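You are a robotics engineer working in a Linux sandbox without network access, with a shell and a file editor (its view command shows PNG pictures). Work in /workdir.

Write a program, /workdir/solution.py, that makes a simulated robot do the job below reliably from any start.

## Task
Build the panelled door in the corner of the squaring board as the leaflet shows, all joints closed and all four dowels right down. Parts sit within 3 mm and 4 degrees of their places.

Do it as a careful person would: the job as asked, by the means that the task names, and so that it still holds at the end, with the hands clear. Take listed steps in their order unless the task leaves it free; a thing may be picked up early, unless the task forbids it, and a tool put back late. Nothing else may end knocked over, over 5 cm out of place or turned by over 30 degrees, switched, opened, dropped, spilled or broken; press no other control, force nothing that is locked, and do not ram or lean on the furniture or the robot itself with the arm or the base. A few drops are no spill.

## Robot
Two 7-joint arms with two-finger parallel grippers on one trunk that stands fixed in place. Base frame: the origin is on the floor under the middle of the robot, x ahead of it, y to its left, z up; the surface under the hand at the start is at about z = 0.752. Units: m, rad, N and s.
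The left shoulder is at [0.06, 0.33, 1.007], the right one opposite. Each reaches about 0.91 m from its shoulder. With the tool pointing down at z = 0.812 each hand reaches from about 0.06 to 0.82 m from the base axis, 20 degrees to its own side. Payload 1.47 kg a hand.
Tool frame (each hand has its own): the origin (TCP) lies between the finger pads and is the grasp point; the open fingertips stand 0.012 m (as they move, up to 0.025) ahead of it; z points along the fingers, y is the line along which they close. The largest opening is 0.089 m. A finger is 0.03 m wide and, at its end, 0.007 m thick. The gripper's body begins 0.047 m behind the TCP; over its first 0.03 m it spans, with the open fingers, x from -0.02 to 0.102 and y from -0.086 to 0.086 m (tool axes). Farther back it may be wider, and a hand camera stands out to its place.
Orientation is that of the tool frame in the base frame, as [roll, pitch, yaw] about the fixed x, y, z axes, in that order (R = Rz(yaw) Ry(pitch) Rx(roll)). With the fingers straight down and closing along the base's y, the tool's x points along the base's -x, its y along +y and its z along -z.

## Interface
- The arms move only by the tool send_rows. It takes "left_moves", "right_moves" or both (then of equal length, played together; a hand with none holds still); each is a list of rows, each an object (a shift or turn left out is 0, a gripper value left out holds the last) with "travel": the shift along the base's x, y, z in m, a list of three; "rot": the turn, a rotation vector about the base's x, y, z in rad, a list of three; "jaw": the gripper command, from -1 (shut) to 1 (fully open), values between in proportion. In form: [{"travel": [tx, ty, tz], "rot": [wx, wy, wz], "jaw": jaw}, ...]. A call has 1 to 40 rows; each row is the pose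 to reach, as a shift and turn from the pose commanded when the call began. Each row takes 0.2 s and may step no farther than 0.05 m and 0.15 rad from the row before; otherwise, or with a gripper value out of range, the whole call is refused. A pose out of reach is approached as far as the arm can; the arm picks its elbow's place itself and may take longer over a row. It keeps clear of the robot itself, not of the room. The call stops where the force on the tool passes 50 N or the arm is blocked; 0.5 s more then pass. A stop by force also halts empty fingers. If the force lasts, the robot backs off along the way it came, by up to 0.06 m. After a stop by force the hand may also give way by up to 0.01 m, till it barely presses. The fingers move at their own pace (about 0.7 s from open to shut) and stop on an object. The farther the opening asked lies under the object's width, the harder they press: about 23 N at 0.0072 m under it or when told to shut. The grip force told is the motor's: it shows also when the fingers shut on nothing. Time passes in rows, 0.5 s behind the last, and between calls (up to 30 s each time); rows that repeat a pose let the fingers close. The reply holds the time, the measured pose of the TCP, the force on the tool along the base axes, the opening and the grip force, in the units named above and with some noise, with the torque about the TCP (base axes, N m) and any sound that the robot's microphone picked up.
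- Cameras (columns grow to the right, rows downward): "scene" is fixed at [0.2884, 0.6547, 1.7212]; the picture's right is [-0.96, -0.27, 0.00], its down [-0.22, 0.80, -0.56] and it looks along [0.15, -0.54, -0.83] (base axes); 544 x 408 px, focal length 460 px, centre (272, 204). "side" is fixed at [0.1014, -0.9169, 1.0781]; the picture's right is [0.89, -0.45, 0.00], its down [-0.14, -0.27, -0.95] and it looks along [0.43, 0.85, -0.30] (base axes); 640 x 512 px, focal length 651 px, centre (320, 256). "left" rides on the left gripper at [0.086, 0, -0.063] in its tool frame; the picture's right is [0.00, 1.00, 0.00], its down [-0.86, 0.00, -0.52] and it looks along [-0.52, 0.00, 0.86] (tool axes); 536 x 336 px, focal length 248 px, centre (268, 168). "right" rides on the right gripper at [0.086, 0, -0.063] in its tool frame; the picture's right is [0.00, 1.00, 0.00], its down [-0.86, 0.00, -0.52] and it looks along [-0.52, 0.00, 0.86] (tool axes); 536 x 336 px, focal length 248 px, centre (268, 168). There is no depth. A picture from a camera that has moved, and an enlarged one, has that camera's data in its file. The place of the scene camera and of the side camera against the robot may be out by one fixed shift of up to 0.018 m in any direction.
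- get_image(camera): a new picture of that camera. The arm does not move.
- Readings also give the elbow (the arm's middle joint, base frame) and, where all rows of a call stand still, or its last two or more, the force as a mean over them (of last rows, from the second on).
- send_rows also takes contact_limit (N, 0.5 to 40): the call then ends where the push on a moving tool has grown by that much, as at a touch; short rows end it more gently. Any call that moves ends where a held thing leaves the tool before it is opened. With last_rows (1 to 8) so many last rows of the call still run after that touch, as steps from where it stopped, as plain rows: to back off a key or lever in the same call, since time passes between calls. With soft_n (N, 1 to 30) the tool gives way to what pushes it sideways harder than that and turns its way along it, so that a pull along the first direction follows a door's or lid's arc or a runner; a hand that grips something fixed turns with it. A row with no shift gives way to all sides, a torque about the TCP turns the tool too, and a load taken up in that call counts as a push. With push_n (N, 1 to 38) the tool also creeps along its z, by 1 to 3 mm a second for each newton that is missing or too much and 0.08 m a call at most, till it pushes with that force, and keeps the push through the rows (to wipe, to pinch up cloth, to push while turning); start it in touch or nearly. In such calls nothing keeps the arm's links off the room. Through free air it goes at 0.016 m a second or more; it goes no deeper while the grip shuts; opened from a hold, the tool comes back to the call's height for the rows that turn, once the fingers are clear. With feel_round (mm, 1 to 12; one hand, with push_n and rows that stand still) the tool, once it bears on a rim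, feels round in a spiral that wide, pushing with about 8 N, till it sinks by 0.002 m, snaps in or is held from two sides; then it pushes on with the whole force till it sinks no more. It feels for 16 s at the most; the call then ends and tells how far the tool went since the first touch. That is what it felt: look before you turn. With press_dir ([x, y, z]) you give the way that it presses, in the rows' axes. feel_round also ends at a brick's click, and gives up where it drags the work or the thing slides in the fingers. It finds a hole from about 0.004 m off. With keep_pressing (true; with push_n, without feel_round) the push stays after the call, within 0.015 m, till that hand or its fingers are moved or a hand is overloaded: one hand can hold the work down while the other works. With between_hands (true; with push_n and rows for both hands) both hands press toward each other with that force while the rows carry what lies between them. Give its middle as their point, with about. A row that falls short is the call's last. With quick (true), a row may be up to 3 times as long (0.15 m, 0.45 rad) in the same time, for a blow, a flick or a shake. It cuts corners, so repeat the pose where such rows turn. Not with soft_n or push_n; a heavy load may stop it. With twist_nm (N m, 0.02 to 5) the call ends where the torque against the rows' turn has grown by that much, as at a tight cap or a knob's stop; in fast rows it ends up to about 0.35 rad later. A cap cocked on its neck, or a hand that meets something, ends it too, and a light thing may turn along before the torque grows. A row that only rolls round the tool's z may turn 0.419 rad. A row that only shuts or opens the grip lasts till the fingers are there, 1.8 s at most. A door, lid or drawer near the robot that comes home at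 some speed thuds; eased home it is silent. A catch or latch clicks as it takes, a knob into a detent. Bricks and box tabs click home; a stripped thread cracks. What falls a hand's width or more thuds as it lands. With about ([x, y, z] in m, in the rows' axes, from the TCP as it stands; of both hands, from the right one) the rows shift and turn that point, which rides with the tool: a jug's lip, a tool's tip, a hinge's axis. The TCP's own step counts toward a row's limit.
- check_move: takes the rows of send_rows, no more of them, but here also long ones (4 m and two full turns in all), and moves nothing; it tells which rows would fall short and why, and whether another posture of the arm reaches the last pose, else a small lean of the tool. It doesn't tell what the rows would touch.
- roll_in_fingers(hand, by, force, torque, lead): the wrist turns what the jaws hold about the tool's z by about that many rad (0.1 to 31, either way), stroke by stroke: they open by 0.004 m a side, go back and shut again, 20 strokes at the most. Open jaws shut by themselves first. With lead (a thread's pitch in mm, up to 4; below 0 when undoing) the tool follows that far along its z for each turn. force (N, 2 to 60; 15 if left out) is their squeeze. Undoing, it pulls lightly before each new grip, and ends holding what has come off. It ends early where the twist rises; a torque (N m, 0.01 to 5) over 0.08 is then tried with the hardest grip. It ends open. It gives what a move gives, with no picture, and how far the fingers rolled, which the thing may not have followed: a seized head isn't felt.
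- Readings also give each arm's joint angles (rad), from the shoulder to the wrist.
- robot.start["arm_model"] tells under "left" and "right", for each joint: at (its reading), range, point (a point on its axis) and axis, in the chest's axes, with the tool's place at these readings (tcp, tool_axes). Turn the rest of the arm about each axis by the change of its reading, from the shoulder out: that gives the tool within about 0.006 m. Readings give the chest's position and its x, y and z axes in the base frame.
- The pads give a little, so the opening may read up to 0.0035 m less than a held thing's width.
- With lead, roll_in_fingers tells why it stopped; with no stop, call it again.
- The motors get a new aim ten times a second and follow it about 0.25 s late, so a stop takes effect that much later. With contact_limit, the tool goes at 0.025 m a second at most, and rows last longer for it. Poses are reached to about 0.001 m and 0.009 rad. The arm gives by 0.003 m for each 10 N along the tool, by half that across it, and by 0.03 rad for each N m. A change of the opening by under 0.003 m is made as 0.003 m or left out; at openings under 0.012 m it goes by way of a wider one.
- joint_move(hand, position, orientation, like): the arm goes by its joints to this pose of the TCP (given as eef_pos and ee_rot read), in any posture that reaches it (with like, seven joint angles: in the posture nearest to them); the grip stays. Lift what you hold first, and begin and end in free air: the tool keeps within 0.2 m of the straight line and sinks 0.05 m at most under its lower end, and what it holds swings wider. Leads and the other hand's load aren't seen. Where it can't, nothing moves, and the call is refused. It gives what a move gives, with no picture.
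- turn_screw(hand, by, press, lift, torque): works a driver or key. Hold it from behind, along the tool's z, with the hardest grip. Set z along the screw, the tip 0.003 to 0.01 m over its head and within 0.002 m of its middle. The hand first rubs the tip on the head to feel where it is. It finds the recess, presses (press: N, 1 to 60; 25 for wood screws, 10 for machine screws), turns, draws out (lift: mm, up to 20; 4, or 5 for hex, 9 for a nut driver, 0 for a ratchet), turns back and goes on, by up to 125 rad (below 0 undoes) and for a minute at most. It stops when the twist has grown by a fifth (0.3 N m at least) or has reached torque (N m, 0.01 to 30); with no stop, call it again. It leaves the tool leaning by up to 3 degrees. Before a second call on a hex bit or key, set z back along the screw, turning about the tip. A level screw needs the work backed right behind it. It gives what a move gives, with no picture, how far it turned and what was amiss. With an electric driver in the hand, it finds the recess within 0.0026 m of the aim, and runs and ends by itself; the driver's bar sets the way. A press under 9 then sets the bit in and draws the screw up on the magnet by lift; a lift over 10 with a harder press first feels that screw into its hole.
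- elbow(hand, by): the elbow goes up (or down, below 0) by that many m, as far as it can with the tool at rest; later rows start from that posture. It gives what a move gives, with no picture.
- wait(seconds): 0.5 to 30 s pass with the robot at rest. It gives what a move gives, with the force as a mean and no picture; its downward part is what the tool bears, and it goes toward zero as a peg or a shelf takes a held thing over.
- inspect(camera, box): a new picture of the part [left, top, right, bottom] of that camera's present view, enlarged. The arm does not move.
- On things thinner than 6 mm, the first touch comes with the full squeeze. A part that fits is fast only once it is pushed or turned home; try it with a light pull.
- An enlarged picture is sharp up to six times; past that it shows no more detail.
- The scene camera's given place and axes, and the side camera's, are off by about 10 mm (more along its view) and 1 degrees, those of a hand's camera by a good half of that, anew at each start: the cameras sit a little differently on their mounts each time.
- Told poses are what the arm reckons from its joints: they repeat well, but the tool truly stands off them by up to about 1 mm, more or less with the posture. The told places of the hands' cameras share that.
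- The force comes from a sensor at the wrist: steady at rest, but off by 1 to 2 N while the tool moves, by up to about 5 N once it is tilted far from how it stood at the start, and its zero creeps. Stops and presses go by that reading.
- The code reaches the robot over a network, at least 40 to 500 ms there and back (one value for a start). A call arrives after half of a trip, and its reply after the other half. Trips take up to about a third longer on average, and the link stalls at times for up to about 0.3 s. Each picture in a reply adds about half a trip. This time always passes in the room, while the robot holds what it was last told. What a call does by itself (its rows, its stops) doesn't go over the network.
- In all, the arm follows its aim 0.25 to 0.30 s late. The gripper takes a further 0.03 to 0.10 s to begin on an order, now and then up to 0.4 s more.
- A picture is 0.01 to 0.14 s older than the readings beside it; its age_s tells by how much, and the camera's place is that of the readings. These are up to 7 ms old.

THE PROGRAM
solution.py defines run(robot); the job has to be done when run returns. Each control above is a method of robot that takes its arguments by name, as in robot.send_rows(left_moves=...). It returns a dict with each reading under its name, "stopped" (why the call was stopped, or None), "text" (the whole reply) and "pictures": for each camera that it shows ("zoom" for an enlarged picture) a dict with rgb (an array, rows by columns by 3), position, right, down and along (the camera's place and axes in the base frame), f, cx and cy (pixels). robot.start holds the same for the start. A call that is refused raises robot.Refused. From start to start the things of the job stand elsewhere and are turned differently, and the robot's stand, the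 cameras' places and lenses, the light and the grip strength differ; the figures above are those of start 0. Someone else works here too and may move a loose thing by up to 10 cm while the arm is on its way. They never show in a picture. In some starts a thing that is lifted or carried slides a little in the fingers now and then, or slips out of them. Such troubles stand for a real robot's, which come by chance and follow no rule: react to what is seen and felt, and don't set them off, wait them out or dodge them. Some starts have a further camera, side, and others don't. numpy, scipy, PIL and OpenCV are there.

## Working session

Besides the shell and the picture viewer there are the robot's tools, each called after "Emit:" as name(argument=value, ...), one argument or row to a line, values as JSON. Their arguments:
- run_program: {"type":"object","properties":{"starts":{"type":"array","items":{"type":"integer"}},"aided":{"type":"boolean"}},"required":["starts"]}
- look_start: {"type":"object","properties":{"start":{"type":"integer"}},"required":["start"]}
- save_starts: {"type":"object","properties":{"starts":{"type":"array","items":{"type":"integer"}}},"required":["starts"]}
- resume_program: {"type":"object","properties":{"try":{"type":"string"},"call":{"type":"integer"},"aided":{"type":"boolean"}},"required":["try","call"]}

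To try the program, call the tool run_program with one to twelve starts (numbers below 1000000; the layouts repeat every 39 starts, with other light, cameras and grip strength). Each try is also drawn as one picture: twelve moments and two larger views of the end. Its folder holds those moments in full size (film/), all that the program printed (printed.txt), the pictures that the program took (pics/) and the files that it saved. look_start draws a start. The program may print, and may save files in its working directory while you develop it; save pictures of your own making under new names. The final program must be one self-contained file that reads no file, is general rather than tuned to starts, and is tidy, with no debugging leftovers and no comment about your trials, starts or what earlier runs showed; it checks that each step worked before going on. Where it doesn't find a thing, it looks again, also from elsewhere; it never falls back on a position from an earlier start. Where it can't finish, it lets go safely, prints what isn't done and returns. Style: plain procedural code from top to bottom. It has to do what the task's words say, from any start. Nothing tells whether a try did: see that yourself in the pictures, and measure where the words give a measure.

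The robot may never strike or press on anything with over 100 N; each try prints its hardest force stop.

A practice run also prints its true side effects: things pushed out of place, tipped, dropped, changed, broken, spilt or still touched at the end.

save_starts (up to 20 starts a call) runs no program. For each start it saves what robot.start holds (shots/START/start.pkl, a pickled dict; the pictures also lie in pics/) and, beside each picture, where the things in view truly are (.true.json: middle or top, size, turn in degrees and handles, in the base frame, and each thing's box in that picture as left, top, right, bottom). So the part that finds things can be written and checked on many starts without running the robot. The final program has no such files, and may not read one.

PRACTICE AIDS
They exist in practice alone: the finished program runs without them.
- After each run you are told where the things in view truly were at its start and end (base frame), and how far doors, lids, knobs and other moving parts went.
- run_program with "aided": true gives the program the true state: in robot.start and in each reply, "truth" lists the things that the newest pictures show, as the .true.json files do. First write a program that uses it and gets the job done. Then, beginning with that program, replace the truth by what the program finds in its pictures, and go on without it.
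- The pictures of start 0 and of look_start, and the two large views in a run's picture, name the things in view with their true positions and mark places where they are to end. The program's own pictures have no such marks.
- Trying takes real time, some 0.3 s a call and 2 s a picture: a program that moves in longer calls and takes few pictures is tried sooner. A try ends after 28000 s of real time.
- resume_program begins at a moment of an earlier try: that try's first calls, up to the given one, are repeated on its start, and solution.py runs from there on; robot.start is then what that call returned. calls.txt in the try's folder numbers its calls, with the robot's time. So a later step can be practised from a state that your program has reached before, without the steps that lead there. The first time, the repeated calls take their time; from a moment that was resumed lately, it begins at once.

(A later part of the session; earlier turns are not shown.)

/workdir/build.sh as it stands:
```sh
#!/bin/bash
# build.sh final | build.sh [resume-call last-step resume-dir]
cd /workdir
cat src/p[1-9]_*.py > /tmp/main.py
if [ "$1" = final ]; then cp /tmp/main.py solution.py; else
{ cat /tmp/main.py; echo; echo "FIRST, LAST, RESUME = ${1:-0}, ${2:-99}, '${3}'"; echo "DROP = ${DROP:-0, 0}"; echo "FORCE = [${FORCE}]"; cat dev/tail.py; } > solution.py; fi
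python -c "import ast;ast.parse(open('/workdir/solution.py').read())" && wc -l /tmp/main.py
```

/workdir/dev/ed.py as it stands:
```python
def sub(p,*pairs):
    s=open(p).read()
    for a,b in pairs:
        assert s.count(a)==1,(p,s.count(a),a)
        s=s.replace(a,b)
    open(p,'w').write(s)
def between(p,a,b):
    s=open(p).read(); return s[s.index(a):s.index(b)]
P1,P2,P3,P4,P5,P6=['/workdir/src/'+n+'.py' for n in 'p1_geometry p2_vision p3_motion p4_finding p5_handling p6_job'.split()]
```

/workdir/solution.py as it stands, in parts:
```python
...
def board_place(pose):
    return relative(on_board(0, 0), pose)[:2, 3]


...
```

```bash
cd /workdir && cat src/p6_job.py
```

```text
# ---------------------------------------------------------------- the frame and the panels

def set_first_stile(stile, slot, attempt):
    """Lay the stile on the board, push it to the far fence and then along it into the corner."""
    if not lies_at(stile, slot, 0.025, 0.1):
        fetch(stile, on_board(0.22, 0.156, PI / 2), 0.006, 0.06)
    if push_in(stile, slot, 0.07, 0.003) < 0.004:
        u, v = board_place(stile["pose"])
        short = push(on_board(0.022, 0.29, -PI / 2), v - 0.145 + 0.008, 0.01, height=0.01)
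        stile["pose"] = on_board(u, 0.145 + max(short, 0), PI / 2)
        push_in(stile, slot, 0.07, 0.003)
    inspect(stile)
    return lies_at(stile, slot, 0.0025, 0.02)


def set_rail(rail, slot, attempt):
    """Slide a rail's tenon into the first stile. The left rail is lined up by the fence."""
    lane = board_place(slot)[1]
    way = grab(rail, on_board(0.15, np.clip(lane, 0.045, 0.26), board_heading(slot)), slot)
    if lane < 0.03:
        lead(way, 0.14, lane + 0.008)
        lead(way, 0.14, lane - 0.003, 4)
        lane = board_place(held_pose(way))[1]
    for offset in (0.0003, 0.002, -0.0015, 0.004):
        lead(way, 0.136, lane + offset)
        lead(way, 0.098, lane + offset)
        if board_place(held_pose(way))[0] < 0.104 or not holding(way):
            break
    else:
        lead(way, 0.15, lane + offset)
    release(way)
    return lies_at(rail, slot, 0.004, 0.05)


def enter_bay(way, v):
    """Slide a panel or muntin in between the rails. A muntin first eases their tenons apart with its own."""
    lead(way, 0.226, v)
    if way["thing"]["kind"] == "panel":
        return lead(way, 0.168, v)
    if not (lead(way, 0.205, v + 0.001) and lead(way, 0.181, v + 0.001)):
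        return False
    for offset in (-0.0015, 0.0055, 0.0018):
        lead(way, 0.181, v + offset, 4)
    return lead(way, 0.165, v + 0.0018) and lead(way, 0.14, v + 0.0008)


def in_bay(thing, v):
    u, across, height = relative(on_board(0, 0), thing["pose"])[:3, 3]
    return u < 0.175 and abs(across - v) < 0.005 and height < 0.003


def set_in_bay(thing, slot, attempt):
    """Start a panel or muntin in the rails' grooves and push it home."""
    u, v = board_place(slot)
    if not in_bay(thing, v):
        way = grab(thing, on_board(0.235, v, PI / 2), on_board(0.168 if thing["kind"] == "panel" else 0.14, v, PI / 2))
        for offset in (0.0005, 0.0025, -0.0012, 0.0045):
            if enter_bay(way, v + offset) or not holding(way):
                break
            lead(way, 0.23, v + offset)
        release(way)
    if in_bay(thing, v):
        push_in(thing, slot, 0.05, min(0.0008 * attempt - 0.0012, 0.001))
        inspect(thing)
    return lies_at(thing, slot, 0.005, 0.06) and board_place(thing["pose"])[0] < u + 0.0025


def square_up():
    """Push the frame against the left fence."""
    push(on_board(0.101, 0.29, -PI / 2), 0.018, 0.07, 0.004, 0.01)


def set_second_stile(stile, slot, attempt):
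    """Start the stile on the three tenons and push it home."""
    entry, lane = on_board(0.24, 0.145, -PI / 2), 0.145 + (0.0005, 0.002, -0.001, 0.0035, -0.0025)[attempt % 5]
    if not lies_at(stile, on_board(0.205, 0.145, -PI / 2), 0.026, 0.05):
        fetch(stile, entry)
    square_up()
    way = grab(stile, stile["pose"], on_board(0.214, 0.145, -PI / 2))
    lead(way, 0.22, lane)
    lead(way, 0.214, lane)
    release(way)
    if push_in(stile, slot, 0.07, 0.003) < 0.004:
        square_up()
        push_in(stile, slot, 0.07, 0.003)
    inspect(stile)
    return lies_at(stile, slot, 0.003, 0.02)


def seat_door():
    """Push the whole door into the corner."""
    square_up()
    push(on_board(0.202, 0.145, PI), 0.016, 0.07)


# ---------------------------------------------------------------- the dowels

def find_dowel(dowel):
    """Find a dowel by what has changed near the door, or else on the whole table. A shifted door is seated first."""
    near, wide = state["earlier"]
    pictures = [look_again(earlier) for earlier in near]
    for stile in all_of("stile"):
        then, now = (fit(views, "stile", stile["pose"], others(stile, dowel), 0.008) for views in (near, pictures))
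        if distance(then["pose"], now["pose"]) > 0.0012:
            seat_door()
            pictures = [look_again(earlier) for earlier in near]
            break
    score, pose = locate_dowel(pictures, dowel)
    if score < 0.5:
        score, pose = locate_dowel(pictures + [look_again(earlier) for earlier in wide], dowel)
    if score < 0.25:
        raise Unfinished("a dowel is lost")
    dowel["pose"] = pose


def entries(socket):
    """The poses in which a dowel may be let go in a hole."""
    return [socket @ frame(z=0.006, yaw=yaw) for yaw in np.arange(12) * PI / 6]


def rests():
    """The poses in which a dowel may be laid on the middle of the door."""
    return [on_board(0.101, 0.145, yaw) @ frame(-0.025, 0, 0.0265, pitch=-PI / 2) for yaw in np.arange(4) * PI / 2]


def plan_dowel(dowel, socket):
    """A way to a hole, or else to a free hole or the door's top, from where the dowel can be taken on."""
    either_end_up = [dowel["pose"], dowel["pose"] @ frame(z=0.05, roll=PI)][:1 + (dowel["pose"][2, 2] < 0.3)]
    for stop in [socket] + free_sockets(None) + rests():
        if stop is socket or plan(dowel, entries(socket), stop):
            ways = [plan(dowel, entries(stop) if stop[2, 2] > 0.5 else [stop], pose) for pose in either_end_up]
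            if any(ways):
                best = np.argmin([way["cost"] if way else np.inf for way in ways])
                dowel["pose"] = either_end_up[best]
                return ways[best]
    raise Unfinished("a dowel cannot be taken to its hole")


def take_dowel(way):
    """Look that the holder is still in its place and grip a dowel. Where that fails, find out where it is now."""
    hand, dowel, holder = way["hand"], way["thing"], all_of("holder")[0]
    planned = dowel["pose"]
    hover = planned @ way["grip"] @ frame(z=HOVER)
    use(hand)
    travel(hand, hover, FULL_OPENING)
    if in_holder(planned):
        stored = [(one, relative(holder["pose"], one["pose"])) for one in all_of("dowel") if in_holder(one["pose"])]
        if not confirm([look(hand)], holder):
            find_again(hand, holder)
            travel(hand, hover, FULL_OPENING)
        for one, spot in stored:
            one["pose"] = holder["pose"] @ spot
        if distance(planned, dowel["pose"]) > 0.005:
            return False
    settle(hand)
    if close_on(way):
        return True
    find_dowel(dowel)
    return False


def lower_dowel(way, pose):
    """Carry the dowel in the hand over a pose and let it down, feeling round for the hole. True where it got there."""
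    hand, goal = way["hand"], pose @ way["held"]
    if move(hand, raised(state["aim"][hand], 0.035)) and holding(way):
        haul(hand, raised(goal, 0.028), way["thing"], placed(np.linalg.inv(way["held"]), BOXES["dowel"]))
        settle(hand)
    for x, y in ((0, 0), (1, 0), (-1, 0), (0, 1), (0, -1), (2, 0), (-2, 0), (3, 0), (-3, 0), (4, 0), (-4, 0)):
        height = here(hand)[2, 3] - goal[2, 3]
        if not holding(way) or height < 0.009:
            break
        shift = frame(*turn((0, 0, heading(goal))) @ (0.0025 * x, 0.0025 * y, 0))
        if x or y:
            move(hand, raised(state["aim"][hand], 0.006), raised(shift @ goal, height + 0.006))
        move(hand, shift @ goal, limit=5, step=0.004)
    return holding(way) and distance(held_pose(way), pose) < 0.014


def drop_in(way):
    """Take the dowel in the hand to its goal. One that finds no hole is laid on the door, or put back."""
    dowel, there = way["thing"], lower_dowel(way, way["goal"])
    if holding(way) and not there:
        places = [rest for rest in rests()
                  if (rest @ way["held"])[2, 2] > 0.55 and reachable(way["hand"], rest @ way["held"])]
        lower_dowel(way, places[0] if places else dowel["pose"])
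    let_go(way)
    if there and way["goal"][2, 2] > 0.5:
        dowel["pose"] = raised(way["goal"], -0.006)
    else:
        find_dowel(dowel)


def press_down(dowel):
    """Press on a dowel with the fingertips. True where its top is felt at the right height."""
    way = plan(dowel, [dowel["pose"]])
    if way is None:
        return False
    hand, lean = way["hand"], np.arccos(min(1, way["held"][2, 2]))
    top = raised(way["goal"] @ way["held"], 0.018 + 0.004 * np.tan(lean)) @ frame(z=fingertip(0) - fingertip(0.01))
    use(hand)
    travel(hand, raised(top, 0.03), 0.0)
    move(hand, raised(top, -0.006), limit=6, step=0.004)
    proud = here(hand)[2, 3] - top[2, 3]
    move(hand, raised(top, 0.04))
    return -0.004 < proud < 0.0025


def set_dowel(dowel, socket, attempt):
    """Put a dowel into its hole and press it right down."""
    if "earlier" not in state:
        note_table()
    for _ in range(4):
        if distance(dowel["pose"], socket) < 0.004:
            if press_down(dowel):
                return True
            find_dowel(dowel)
        else:
            way = plan_dowel(dowel, socket)
            if take_dowel(way):
                drop_in(way)
    return False


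# ---------------------------------------------------------------- the job

SLOTS = {
    "the first stile": (set_first_stile, "stile", 0.02, 0.145, PI / 2),
    "the left rail": (set_rail, "end rail", 0.101, 0.02, PI),
    "the right rail": (set_rail, "end rail", 0.101, 0.27, 0.0),
    "the lock rail": (set_rail, "lock rail", 0.101, 0.145, 0.0),
    "the far left panel": (set_in_bay, "panel", 0.063, 0.0825, PI / 2),
    "the far right panel": (set_in_bay, "panel", 0.063, 0.2075, PI / 2),
    "the left muntin": (set_in_bay, "muntin", 0.101, 0.0825, PI / 2),
    "the right muntin": (set_in_bay, "muntin", 0.101, 0.2075, PI / 2),
    "the near left panel": (set_in_bay, "panel", 0.139, 0.0825, PI / 2),
    "the near right panel": (set_in_bay, "panel", 0.139, 0.2075, PI / 2),
    "the second stile": (set_second_stile, "stile", 0.182, 0.145, -PI / 2),
    "the near right dowel": (set_dowel, "dowel", 0.177, 0.27, 0.0),
    "the far right dowel": (set_dowel, "dowel", 0.025, 0.27, 0.0),
    "the near left dowel": (set_dowel, "dowel", 0.177, 0.02, 0.0),
    "the far left dowel": (set_dowel, "dowel", 0.025, 0.02, 0.0),
}


def open_slots():
    filled = [thing["slot"] for thing in state["things"] if thing.get("set")]
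    return [name for name in SLOTS if name not in filled]


def fill(name):
    """Make one attempt at a slot, with the part that was chosen for it."""
    step, kind, u, v, yaw = SLOTS[name]
    chosen = [thing for thing in all_of(kind) if thing.get("slot") == name]
    thing = chosen[0] if chosen else choose(kind, on_board(u if kind == "dowel" else 0.235, v, yaw))
    thing.update(slot=name, attempts=thing.get("attempts", 0) + 1)
    if thing["attempts"] > 6:
        raise Unfinished(f"{name} does not go into its place")
    thing["set"] = step(thing, on_board(u, v, yaw), thing["attempts"] - 1)


def review():
    """Look over the door. A part that has been moved out of its slot counts as loose again."""
    hand = state["active"]
    picture = look_at(hand, on_board(0.101, 0.145)[:3, 3], (0.04, 0, 0.27))
    for thing in [one for one in all_of(*COUNTS) if one.get("set")]:
        seen = fit([picture], thing["kind"], thing["pose"], others(thing), 0.003)
        side, end, holes = np.nan_to_num(seen["support"], nan=1.0)
        if min(side, end, holes) < 0.2:
            find_again(hand, thing)
            thing["set"] = lies_at(thing, on_board(*SLOTS[thing["slot"]][2:]), 0.008, 0.1)


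def check_door():
    """Seat the door once more, and look at its frame."""
    seat_door()
    middle = on_board(0.101, 0.145)
    pictures = [look_at(nearer_hand(middle), middle[:3, 3], (0.04, side, 0.27)) for side in (0.07, -0.07)]
    for thing in all_of("stile", "end rail", "lock rail", "muntin"):
        if not confirm(pictures, thing, 0.003):
            inspect(thing)
        if not lies_at(thing, on_board(*SLOTS[thing["slot"]][2:]), 0.0035, 0.06):
            print(f"At the end {thing['slot']} was not seen in its place.")


def begin(robot):
    state.clear()
    state.update(robot=robot, reply=robot.start, things=[], way=None, active="right",
                 mount={hand: np.eye(4) for hand in SIDES}, offset={hand: np.eye(4) for hand in SIDES},
                 opening={hand: FULL_OPENING for hand in SIDES})
    state["aim"] = {hand: here(hand) for hand in SIDES}
    state["shoulder"] = {hand: np.add(robot.start["chest position"], robot.start["arm_model"][hand]["point"][0])
                         for hand in SIDES}


def clear_away():
    """Set down whatever is held and take the hands away."""
    hand, way = state["active"], state["way"]
    if way:
        move(hand, raised(state["aim"][hand], min(0, TABLE_TOP - held_pose(way)[2, 3])), limit=3)
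        let_go(way)
    park(hand)


def run(robot):
    begin(robot)
    try:
        park("left")
        survey()
        while open_slots():
            fill(open_slots()[0])
            if "earlier" not in state:
                review()
        check_door()
    except (Unfinished, robot.Refused) as trouble:
        print(f"Stopped: {trouble}. Not done: {', '.join(open_slots()) or 'the last check'}.")
    clear_away()
```

```bash
cd /workdir && cat src/p5_handling.py
```

```text
# ---------------------------------------------------------------- handling parts

WIDTHS = {"stile": 0.04, "end rail": 0.04, "lock rail": 0.04, "muntin": 0.03, "panel": 0.058}
HOVER = 0.1


def dowel_grips():
    """From above for a dowel that stands; with the corners of the fingertips, across or endwise, for one that lies."""
    for yaw, pitch in itertools.product(np.arange(8) * PI / 4, (0, 0.17, 0.35, 0.52)):
        yield 2.5 * pitch, frame(0, 0, 0.032, yaw, pitch), 0.01
    for yaw, pitch, spin in itertools.product((0, PI), (0.67, 0.78, 0.9, 1.02, 1.3, PI / 2), (0, 0.25, -0.25)):
        under = frame(yaw=spin) @ frame(0.0018 if spin else 0.0038, 0, 0.043, pitch=pitch)
        yield 6 + 2 * abs(pitch - 0.78) + 16 * abs(spin), under @ frame(-0.015, yaw=yaw), 0.01
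    for yaw, side, pitch in itertools.product((0, PI), (PI / 2, -PI / 2), (0, 0.3, 0.55, 0.8)):
        under = frame(0.0038, 0, 0.025, pitch=PI / 2) @ frame(yaw=side) @ frame(0.004 * (pitch - 1), pitch=pitch)
        yield 8 + pitch, under @ frame(0.015, yaw=yaw), 0.05


@functools.cache
def grips(kind):
    """Ways to grip a part, the plainest first: cost, the hand's pose in the part's frame as it takes the part and
    once the part has lined up with the pads, the part's width there, and the opening to come with."""
    options = []
    if kind == "dowel":
        for (cost, tips, width), margin in itertools.product(dowel_grips(), (0.016, 0.008)):
            grip = tips @ frame(z=fingertip(width))
            options.append((cost + (margin < 0.01), grip, grip, width, width + margin))
        return sorted(options, key=lambda option: option[0])
    width, to_tcp = WIDTHS[kind], frame(z=fingertip(WIDTHS[kind]))
    shifts = {"stile": 0.03, "muntin": 0.01, "panel": 0.01}.get(kind, 0.02) * np.arange(-2, 3)
    flank = 0.0126 if kind == "panel" else 0.02
    for shift, yaw, pitch, roll, (height, cost), margin in itertools.product(
            shifts, (0, PI), 0.174 * np.arange(-3, 4), 0.065 * np.arange(-4, 5),
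            ((0.003, 0), (0.008, 0.6), (0.014, 2)), (0.014, 0.008)):
        margin += 0.017 * abs(roll)
        height += 0.015 * abs(np.sin(pitch)) + (width + margin) / 2 * abs(roll)
        if height + width / 2 * abs(roll) < flank - 0.0045 + 0.009 * abs(np.sin(pitch)):
            cost += abs(shift) / shifts[-1] + 2.5 * abs(pitch) + 15 * abs(roll) + (margin < 0.0139)
            options.append((cost, frame(shift, 0, height, yaw, pitch, roll) @ to_tcp,
                            frame(shift, 0, height, yaw, pitch) @ to_tcp, width, width + margin))
    return sorted(options, key=lambda option: option[0])


def plan(thing, goals, start=None):
    """The best hand and grip to take a part to one of the goals; None where there is none."""
    start = thing["pose"] if start is None else start
    floors = (lowest(placed(pose, BOXES[thing["kind"]])) for pose in (start, goals[0]))
    before, after = (obstacles(others(thing), floor) + [ground(floor - 0.0035)] for floor in floors)
    best = {"cost": np.inf}
    for cost, grip, held, width, opening in grips(thing["kind"]):
        if cost >= best["cost"]:
            break
        for hand in hands():
            if not reachable(hand, start @ grip):
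                continue
            ends = [goal for goal in goals if reachable(hand, goal @ held)]
            first_gap = room(start @ grip, opening, before) if ends else 0
            for goal in ends if first_gap > 0.001 else []:
                total = cost + 0.7 * (hand != state["active"]) + 500 * max(0, 0.006 - first_gap)
                total += sum(2 for tried in thing.get("failed", []) if tried["hand"] == hand
                             and np.abs(tried["grip"] - grip)[:2].max() < 0.2 and distance(tried["grip"], grip) < 0.015)
                total += 0.1 * (polar(hand, start @ grip)[3] ** 2 + polar(hand, goal @ held)[3] ** 2)
                gap = room(goal @ held, width + 0.01, after) if total < best["cost"] else 0
                total += 500 * max(0, 0.004 - gap)
                if gap > 0.001 and total < best["cost"]:
                    best = {"cost": total, "thing": thing, "hand": hand, "grip": grip, "held": held,
                            "width": width, "opening": opening, "goal": goal}
    return best if "hand" in best else None


def holding(way):
    return abs(state["reply"][way["hand"] + "_grip_width"] - way["width"] + 0.001) < 0.004


def held_pose(way):
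    return here(way["hand"]) @ np.linalg.inv(way["held"])


def close_on(way):
    """Go down from the hover and grip. Where that fails, go back up."""
    hand, thing, pose = way["hand"], way["thing"], way["thing"]["pose"] @ way["grip"]
    if move(hand, pose @ frame(z=0.035), opening=way["opening"]):
        move(hand, pose, limit=5)
    if distance(here(hand), pose) < 0.004:
        move(hand, opening=way["width"] - 0.009)
        if holding(way):
            state["way"] = way
            return True
        move(hand, opening=max(way["opening"], state["reply"][hand + "_grip_width"] + 0.008))
    move(hand, pose @ frame(z=HOVER))
    thing.setdefault("failed", []).append(way)
    return False


def take(way):
    """Look at a part from above and grip it. Where that fails, find out where it and its neighbours lie now."""
    hand, thing = way["hand"], way["thing"]
    planned = thing["pose"]
    use(hand)
    travel(hand, planned @ way["grip"] @ frame(z=HOVER), FULL_OPENING)
    if confirm([look(hand)], thing) or thing.pop("still", False):
        if distance(planned, thing["pose"]) > 0.005:
            return False
        if close_on(way):
            return True
    pictures = find_again(hand, thing)
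    thing["still"] = distance(planned, thing["pose"]) < 0.004
    for other in all_of(*COUNTS):
        if thing["still"] and not other.get("set") and distance(other["pose"], planned) < 0.2:
            if not confirm(pictures, other):
                find_again(hand, other)
    return False


def let_go(way):
    hand = way["hand"]
    state["way"] = None
    move(hand, opening=way["width"] + 0.01)
    move(hand, state["aim"][hand] @ frame(z=0.05))


def release(way):
    """Let go of a part and see where it lies."""
    hand, thing = way["hand"], way["thing"]
    thing["pose"], dropped = grounded(held_pose(way)), not holding(way)
    let_go(way)
    move(hand, state["aim"][hand] @ frame(z=HOVER - 0.05), opening=FULL_OPENING)
    if dropped or not confirm([look(hand)], thing, 0.008):
        find_again(hand, thing)


def carry(way):
    """Lift the part in the hand and lay it down at its goal."""
    hand, thing, goal = way["hand"], way["thing"], way["goal"] @ way["held"]
    load = placed(np.linalg.inv(way["held"]), BOXES[thing["kind"]])
    if move(hand, raised(state["aim"][hand], 0.025)) and holding(way):
        haul(hand, raised(goal, 0.02), thing, load)
    if holding(way):
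        aim = state["aim"][hand]
        move(hand, raised(aim, grounded(held_pose(way))[2, 3] - held_pose(way)[2, 3] - 0.003), limit=3)
    release(way)


def both_ways(kind, pose):
    return [pose] if kind in ("stile", "end rail") else [pose, pose @ frame(yaw=PI)]


def lies_at(thing, pose, shift, angle):
    return any(distance(thing["pose"], one) < shift and abs(heading(relative(one, thing["pose"]))) < angle
               for one in both_ways(thing["kind"], pose))


def plan_by_stopover(thing, goals):
    """A way to a free place on the board from which the part can be taken on to one of the goals."""
    boxes = obstacles(others(thing), BOARD_TOP)
    for u, v, yaw in itertools.product((0.2, 0.245, 0.15), (0.145, 0.1, 0.19), np.arange(4) * PI / 2):
        stop = on_board(u, v, yaw)
        if clearance(placed(stop, BOXES[thing["kind"]]), boxes) > 0.012 and plan(thing, goals, stop):
            way = plan(thing, [stop])
            if way:
                return way
    return None


def drag(thing):
    """Draw a part that cannot be gripped to a freer place, with the fingertips on its top."""
    hand, pose, options = nearer_hand(thing["pose"]), thing["pose"], []
    boxes = obstacles(others(thing), lowest(boxes_of([thing])))
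    for angle, length in itertools.product(np.arange(12) * PI / 6, (0.02, 0.04, 0.07)):
        way = [frame(*run * turn((0, 0, heading(pose) + angle))[:, 0]) @ pose for run in np.linspace(0, length, 5)]
        gaps = [min(0.025, clearance(placed(one, BOXES[thing["kind"]]), boxes)) for one in way]
        harm = gaps[0] - min(gaps) - min(0, depth_in_work_area(way[-1]))
        options.append((gaps[-1] - 3 * harm - 0.03 * length - 0.08 * abs(polar(hand, way[-1])[0] - 0.5), way[-1]))
    goal = max(options, key=lambda option: option[0])[1]
    for pitch in (0, 0.2, 0.4, 0.6, 0.8):
        top = frame(*carried(pose, (0, 0, 0.02)), polar(hand, pose)[1], pitch)
        top = top @ frame(0.015 * (pitch > 0), 0, fingertip(0.01))
        if reachable(hand, top):
            break
    use(hand)
    travel(hand, raised(top, 0.03), 0.01)
    if not move(hand, raised(top, -0.009), limit=3, step=0.004):
        move(hand, raised(state["aim"][hand], -0.002))
    move(hand, goal @ relative(pose, state["aim"][hand]), limit=12, step=0.004)
    move(hand, raised(state["aim"][hand], 0.05))
    thing["pose"] = goal
    find_again(hand, thing)


def tip_over(thing):
    """Grip a part that stands on its edge by its faces, lean it past its balance and let it sink flat."""
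    kind, foot, options = thing["kind"], grounded(thing["pose"] @ frame(z=0.01)), []
    boxes = obstacles(others(thing), foot[2, 3])
    for hand, yaw, pitch, side in itertools.product(hands(), (0, PI), (0, 0.3, -0.3, 0.6, -0.6), (1, -1)):
        grip = frame(0, 0, WIDTHS[kind] - 0.009, yaw, pitch) @ frame(z=fingertip(0.02))
        leaned = foot @ frame(0, side * 0.01, 0.004, roll=-side * 0.92) @ frame(0, -side * 0.01) @ grip
        flat = foot @ frame(0, side * (0.01 + WIDTHS[kind] / 2))
        if reachable(hand, foot @ grip) and reachable(hand, leaned):
            gap = min(0.01, room(foot @ grip, 0.034, boxes), room(leaned, 0.026, boxes),
                      clearance(placed(flat, BOXES[kind]), boxes))
            cost = abs(pitch) + 0.1 * abs(polar(hand, leaned)[3]) - 100 * (min(0, depth_in_work_area(flat)) + gap)
            options.append((cost, hand, foot @ grip, leaned, flat))
    if not options:
        raise Unfinished(f"the {kind} stands on its edge out of reach")
    _, hand, pose, leaned, thing["pose"] = min(options, key=lambda option: option[0])
    use(hand)
    travel(hand, pose @ frame(z=0.04), 0.034)
    if move(hand, pose, limit=5):
        move(hand, opening=0.011)
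        move(hand, raised(pose, 0.004), leaned, step=0.004)
        move(hand, raised(leaned, -0.005), limit=2, step=0.002)
        move(hand, opening=0.026)
    move(hand, state["aim"][hand] @ frame(z=0.04), step=0.008)
    move(hand, raised(state["aim"][hand], 0.04))
    find_again(hand, thing)


def choose(kind, pose):
    """The loose part of a kind that is easiest to take to a pose."""
    loose = [thing for thing in all_of(kind) if "slot" not in thing]
    ways = [plan(thing, [pose, pose @ frame(yaw=PI)]) or {"cost": 50} for thing in loose]
    return min(zip(loose, ways), key=lambda pair: pair[1]["cost"] + 5 * distance(pair[0]["pose"], pose))[0]


def fetch(thing, pose, shift=0.012, angle=0.15):
    """See to it that a part lies on the board, that near to a pose."""
    goals = both_ways(thing["kind"], pose)
    for attempt in range(15):
        there = lies_at(thing, pose, shift, angle)
        if thing["pose"][2, 2] < 0.5:
            tip_over(thing)
        elif thing["kind"] == "end rail" and not thing.get("groove") and (there or attempt % 3 < 2):
            find_groove(nearer_hand(thing["pose"]), thing)
        elif there:
            return
        else:
            way = plan(thing, goals) or plan_by_stopover(thing, goals)
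            if way is None:
                drag(thing)
            elif take(way):
                carry(way)
    raise Unfinished(f"the {thing['kind']} could not be brought to the board")


def grab(thing, entry, end):
    """Bring a part to its entry on the board and grip it there, to slide it on to the end pose."""
    for _ in range(5):
        fetch(thing, entry)
        goal = min(both_ways(thing["kind"], end), key=lambda one: abs(heading(relative(one, thing["pose"]))))
        ways = (plan(thing, [frame(*short * on_board(0, 0)[:3, 0]) @ goal]) for short in (0, 0.005, 0.015))
        way = next(filter(None, ways), None)
        if way and take(way):
            return way
    raise Unfinished(f"the {thing['kind']} could not be gripped on the board")


def lead(way, u, v, limit=8):
    """Slide the part in the hand to a place on the board. False where something stopped it."""
    return creep(way["hand"], on_board(u, v, board_heading(way["goal"])) @ way["held"], limit)


def plan_push(face, run, opening, height):
    """A hand that reaches along a push, its pose at the face and its opening. To lean sideways, the fingers close."""
    leans = [(pitch, 0) for pitch in (0, 0.08, 0.16, 0.25, 0.35, 0.45)]
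    leans += [(0, side * roll) for roll in (0.2, 0.4, 0.55) for side in (1, -1)]
    for (pitch, roll), hand in itertools.product(leans, hands()):
        width = 0.01 if roll else opening
        grip = frame(z=height + 0.03 * np.sin(pitch) + 0.01 * abs(roll), pitch=pitch, roll=roll)
        grip = grip @ frame(-0.0147, 0, fingertip(width))
        if all(reachable(hand, face @ frame(x) @ grip) for x in run):
            return hand, grip, width
    raise Unfinished("a part cannot be reached to push it home")


def push(face, run_up, opening, beyond=0.003, height=0.003):
    """Push a face along the x axis of its final pose, with the edges of both fingers. Gives how far short it stays."""
    hand, grip, opening = plan_push(face, (-run_up, beyond), opening, height)
    start, end = face @ frame(-run_up) @ grip, face @ frame(beyond) @ grip
    use(hand)
    travel(hand, raised(start, 0.04), opening)
    if not move(hand, start, limit=4):
        move(hand, raised(start, 0.04))
        return run_up
    creep(hand, end, 8)
    short = -relative(face, here(hand) @ np.linalg.inv(grip))[0, 3]
    back = face @ frame(-short - 0.005) @ grip
    move(hand, back, raised(back, 0.05))
    return short


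def push_in(thing, slot, opening, beyond):
    """Push a part from behind until it lies at its slot. Gives how far short it stays."""
    u, half_depth = board_place(slot)[0], WIDTHS[thing["kind"]] / 2
    rear = max(board_place(frame(*corner))[0] for item in boxes_of([thing]) for corner in corners(*item))
    across = board_place(thing["pose"])[1]
    short = push(on_board(u + half_depth, across, PI), rear - u - half_depth + 0.008, opening, beyond)
    thing["pose"] = on_board(u + max(short, 0), across, board_heading(slot))
    return short


def inspect(thing):
    """Look at a part on the board from above."""
    hand = state["active"]
    if not confirm([look_at(hand, thing["pose"][:3, 3], (0.04, 0, 0.22))], thing):
        find_again(hand, thing)
```

```bash
cd /workdir && python - <<'E'
exec(open('/workdir/dev/ed.py').read())
sub(P6,('board_place(thing["pose"])[0] < u + 0.0025','board_place(thing["pose"])[0] < u + 0.0018 + 0.0003 * attempt'))
E
./build.sh final && awk 'length>120' solution.py | wc -l && cp solution.py dev/v037.py && cp -r src dev/src_037 && tail -25 solution.py && grep -n "open(\|pickle\|truth" solution.py
```

```text
1615 /tmp/main.py
0
                         for hand in SIDES}


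def clear_away():
    """Set down whatever is held and take the hands away."""
    hand, way = state["active"], state["way"]
    if way:
        move(hand, raised(state["aim"][hand], min(0, TABLE_TOP - held_pose(way)[2, 3])), limit=3)
        let_go(way)
    park(hand)


def run(robot):
    begin(robot)
    try:
        park("left")
        survey()
        while open_slots():
            fill(open_slots()[0])
            if "earlier" not in state:
                review()
        check_door()
    except (Unfinished, robot.Refused) as trouble:
        print(f"Stopped: {trouble}. Not done: {', '.join(open_slots()) or 'the last check'}.")
    clear_away()
```

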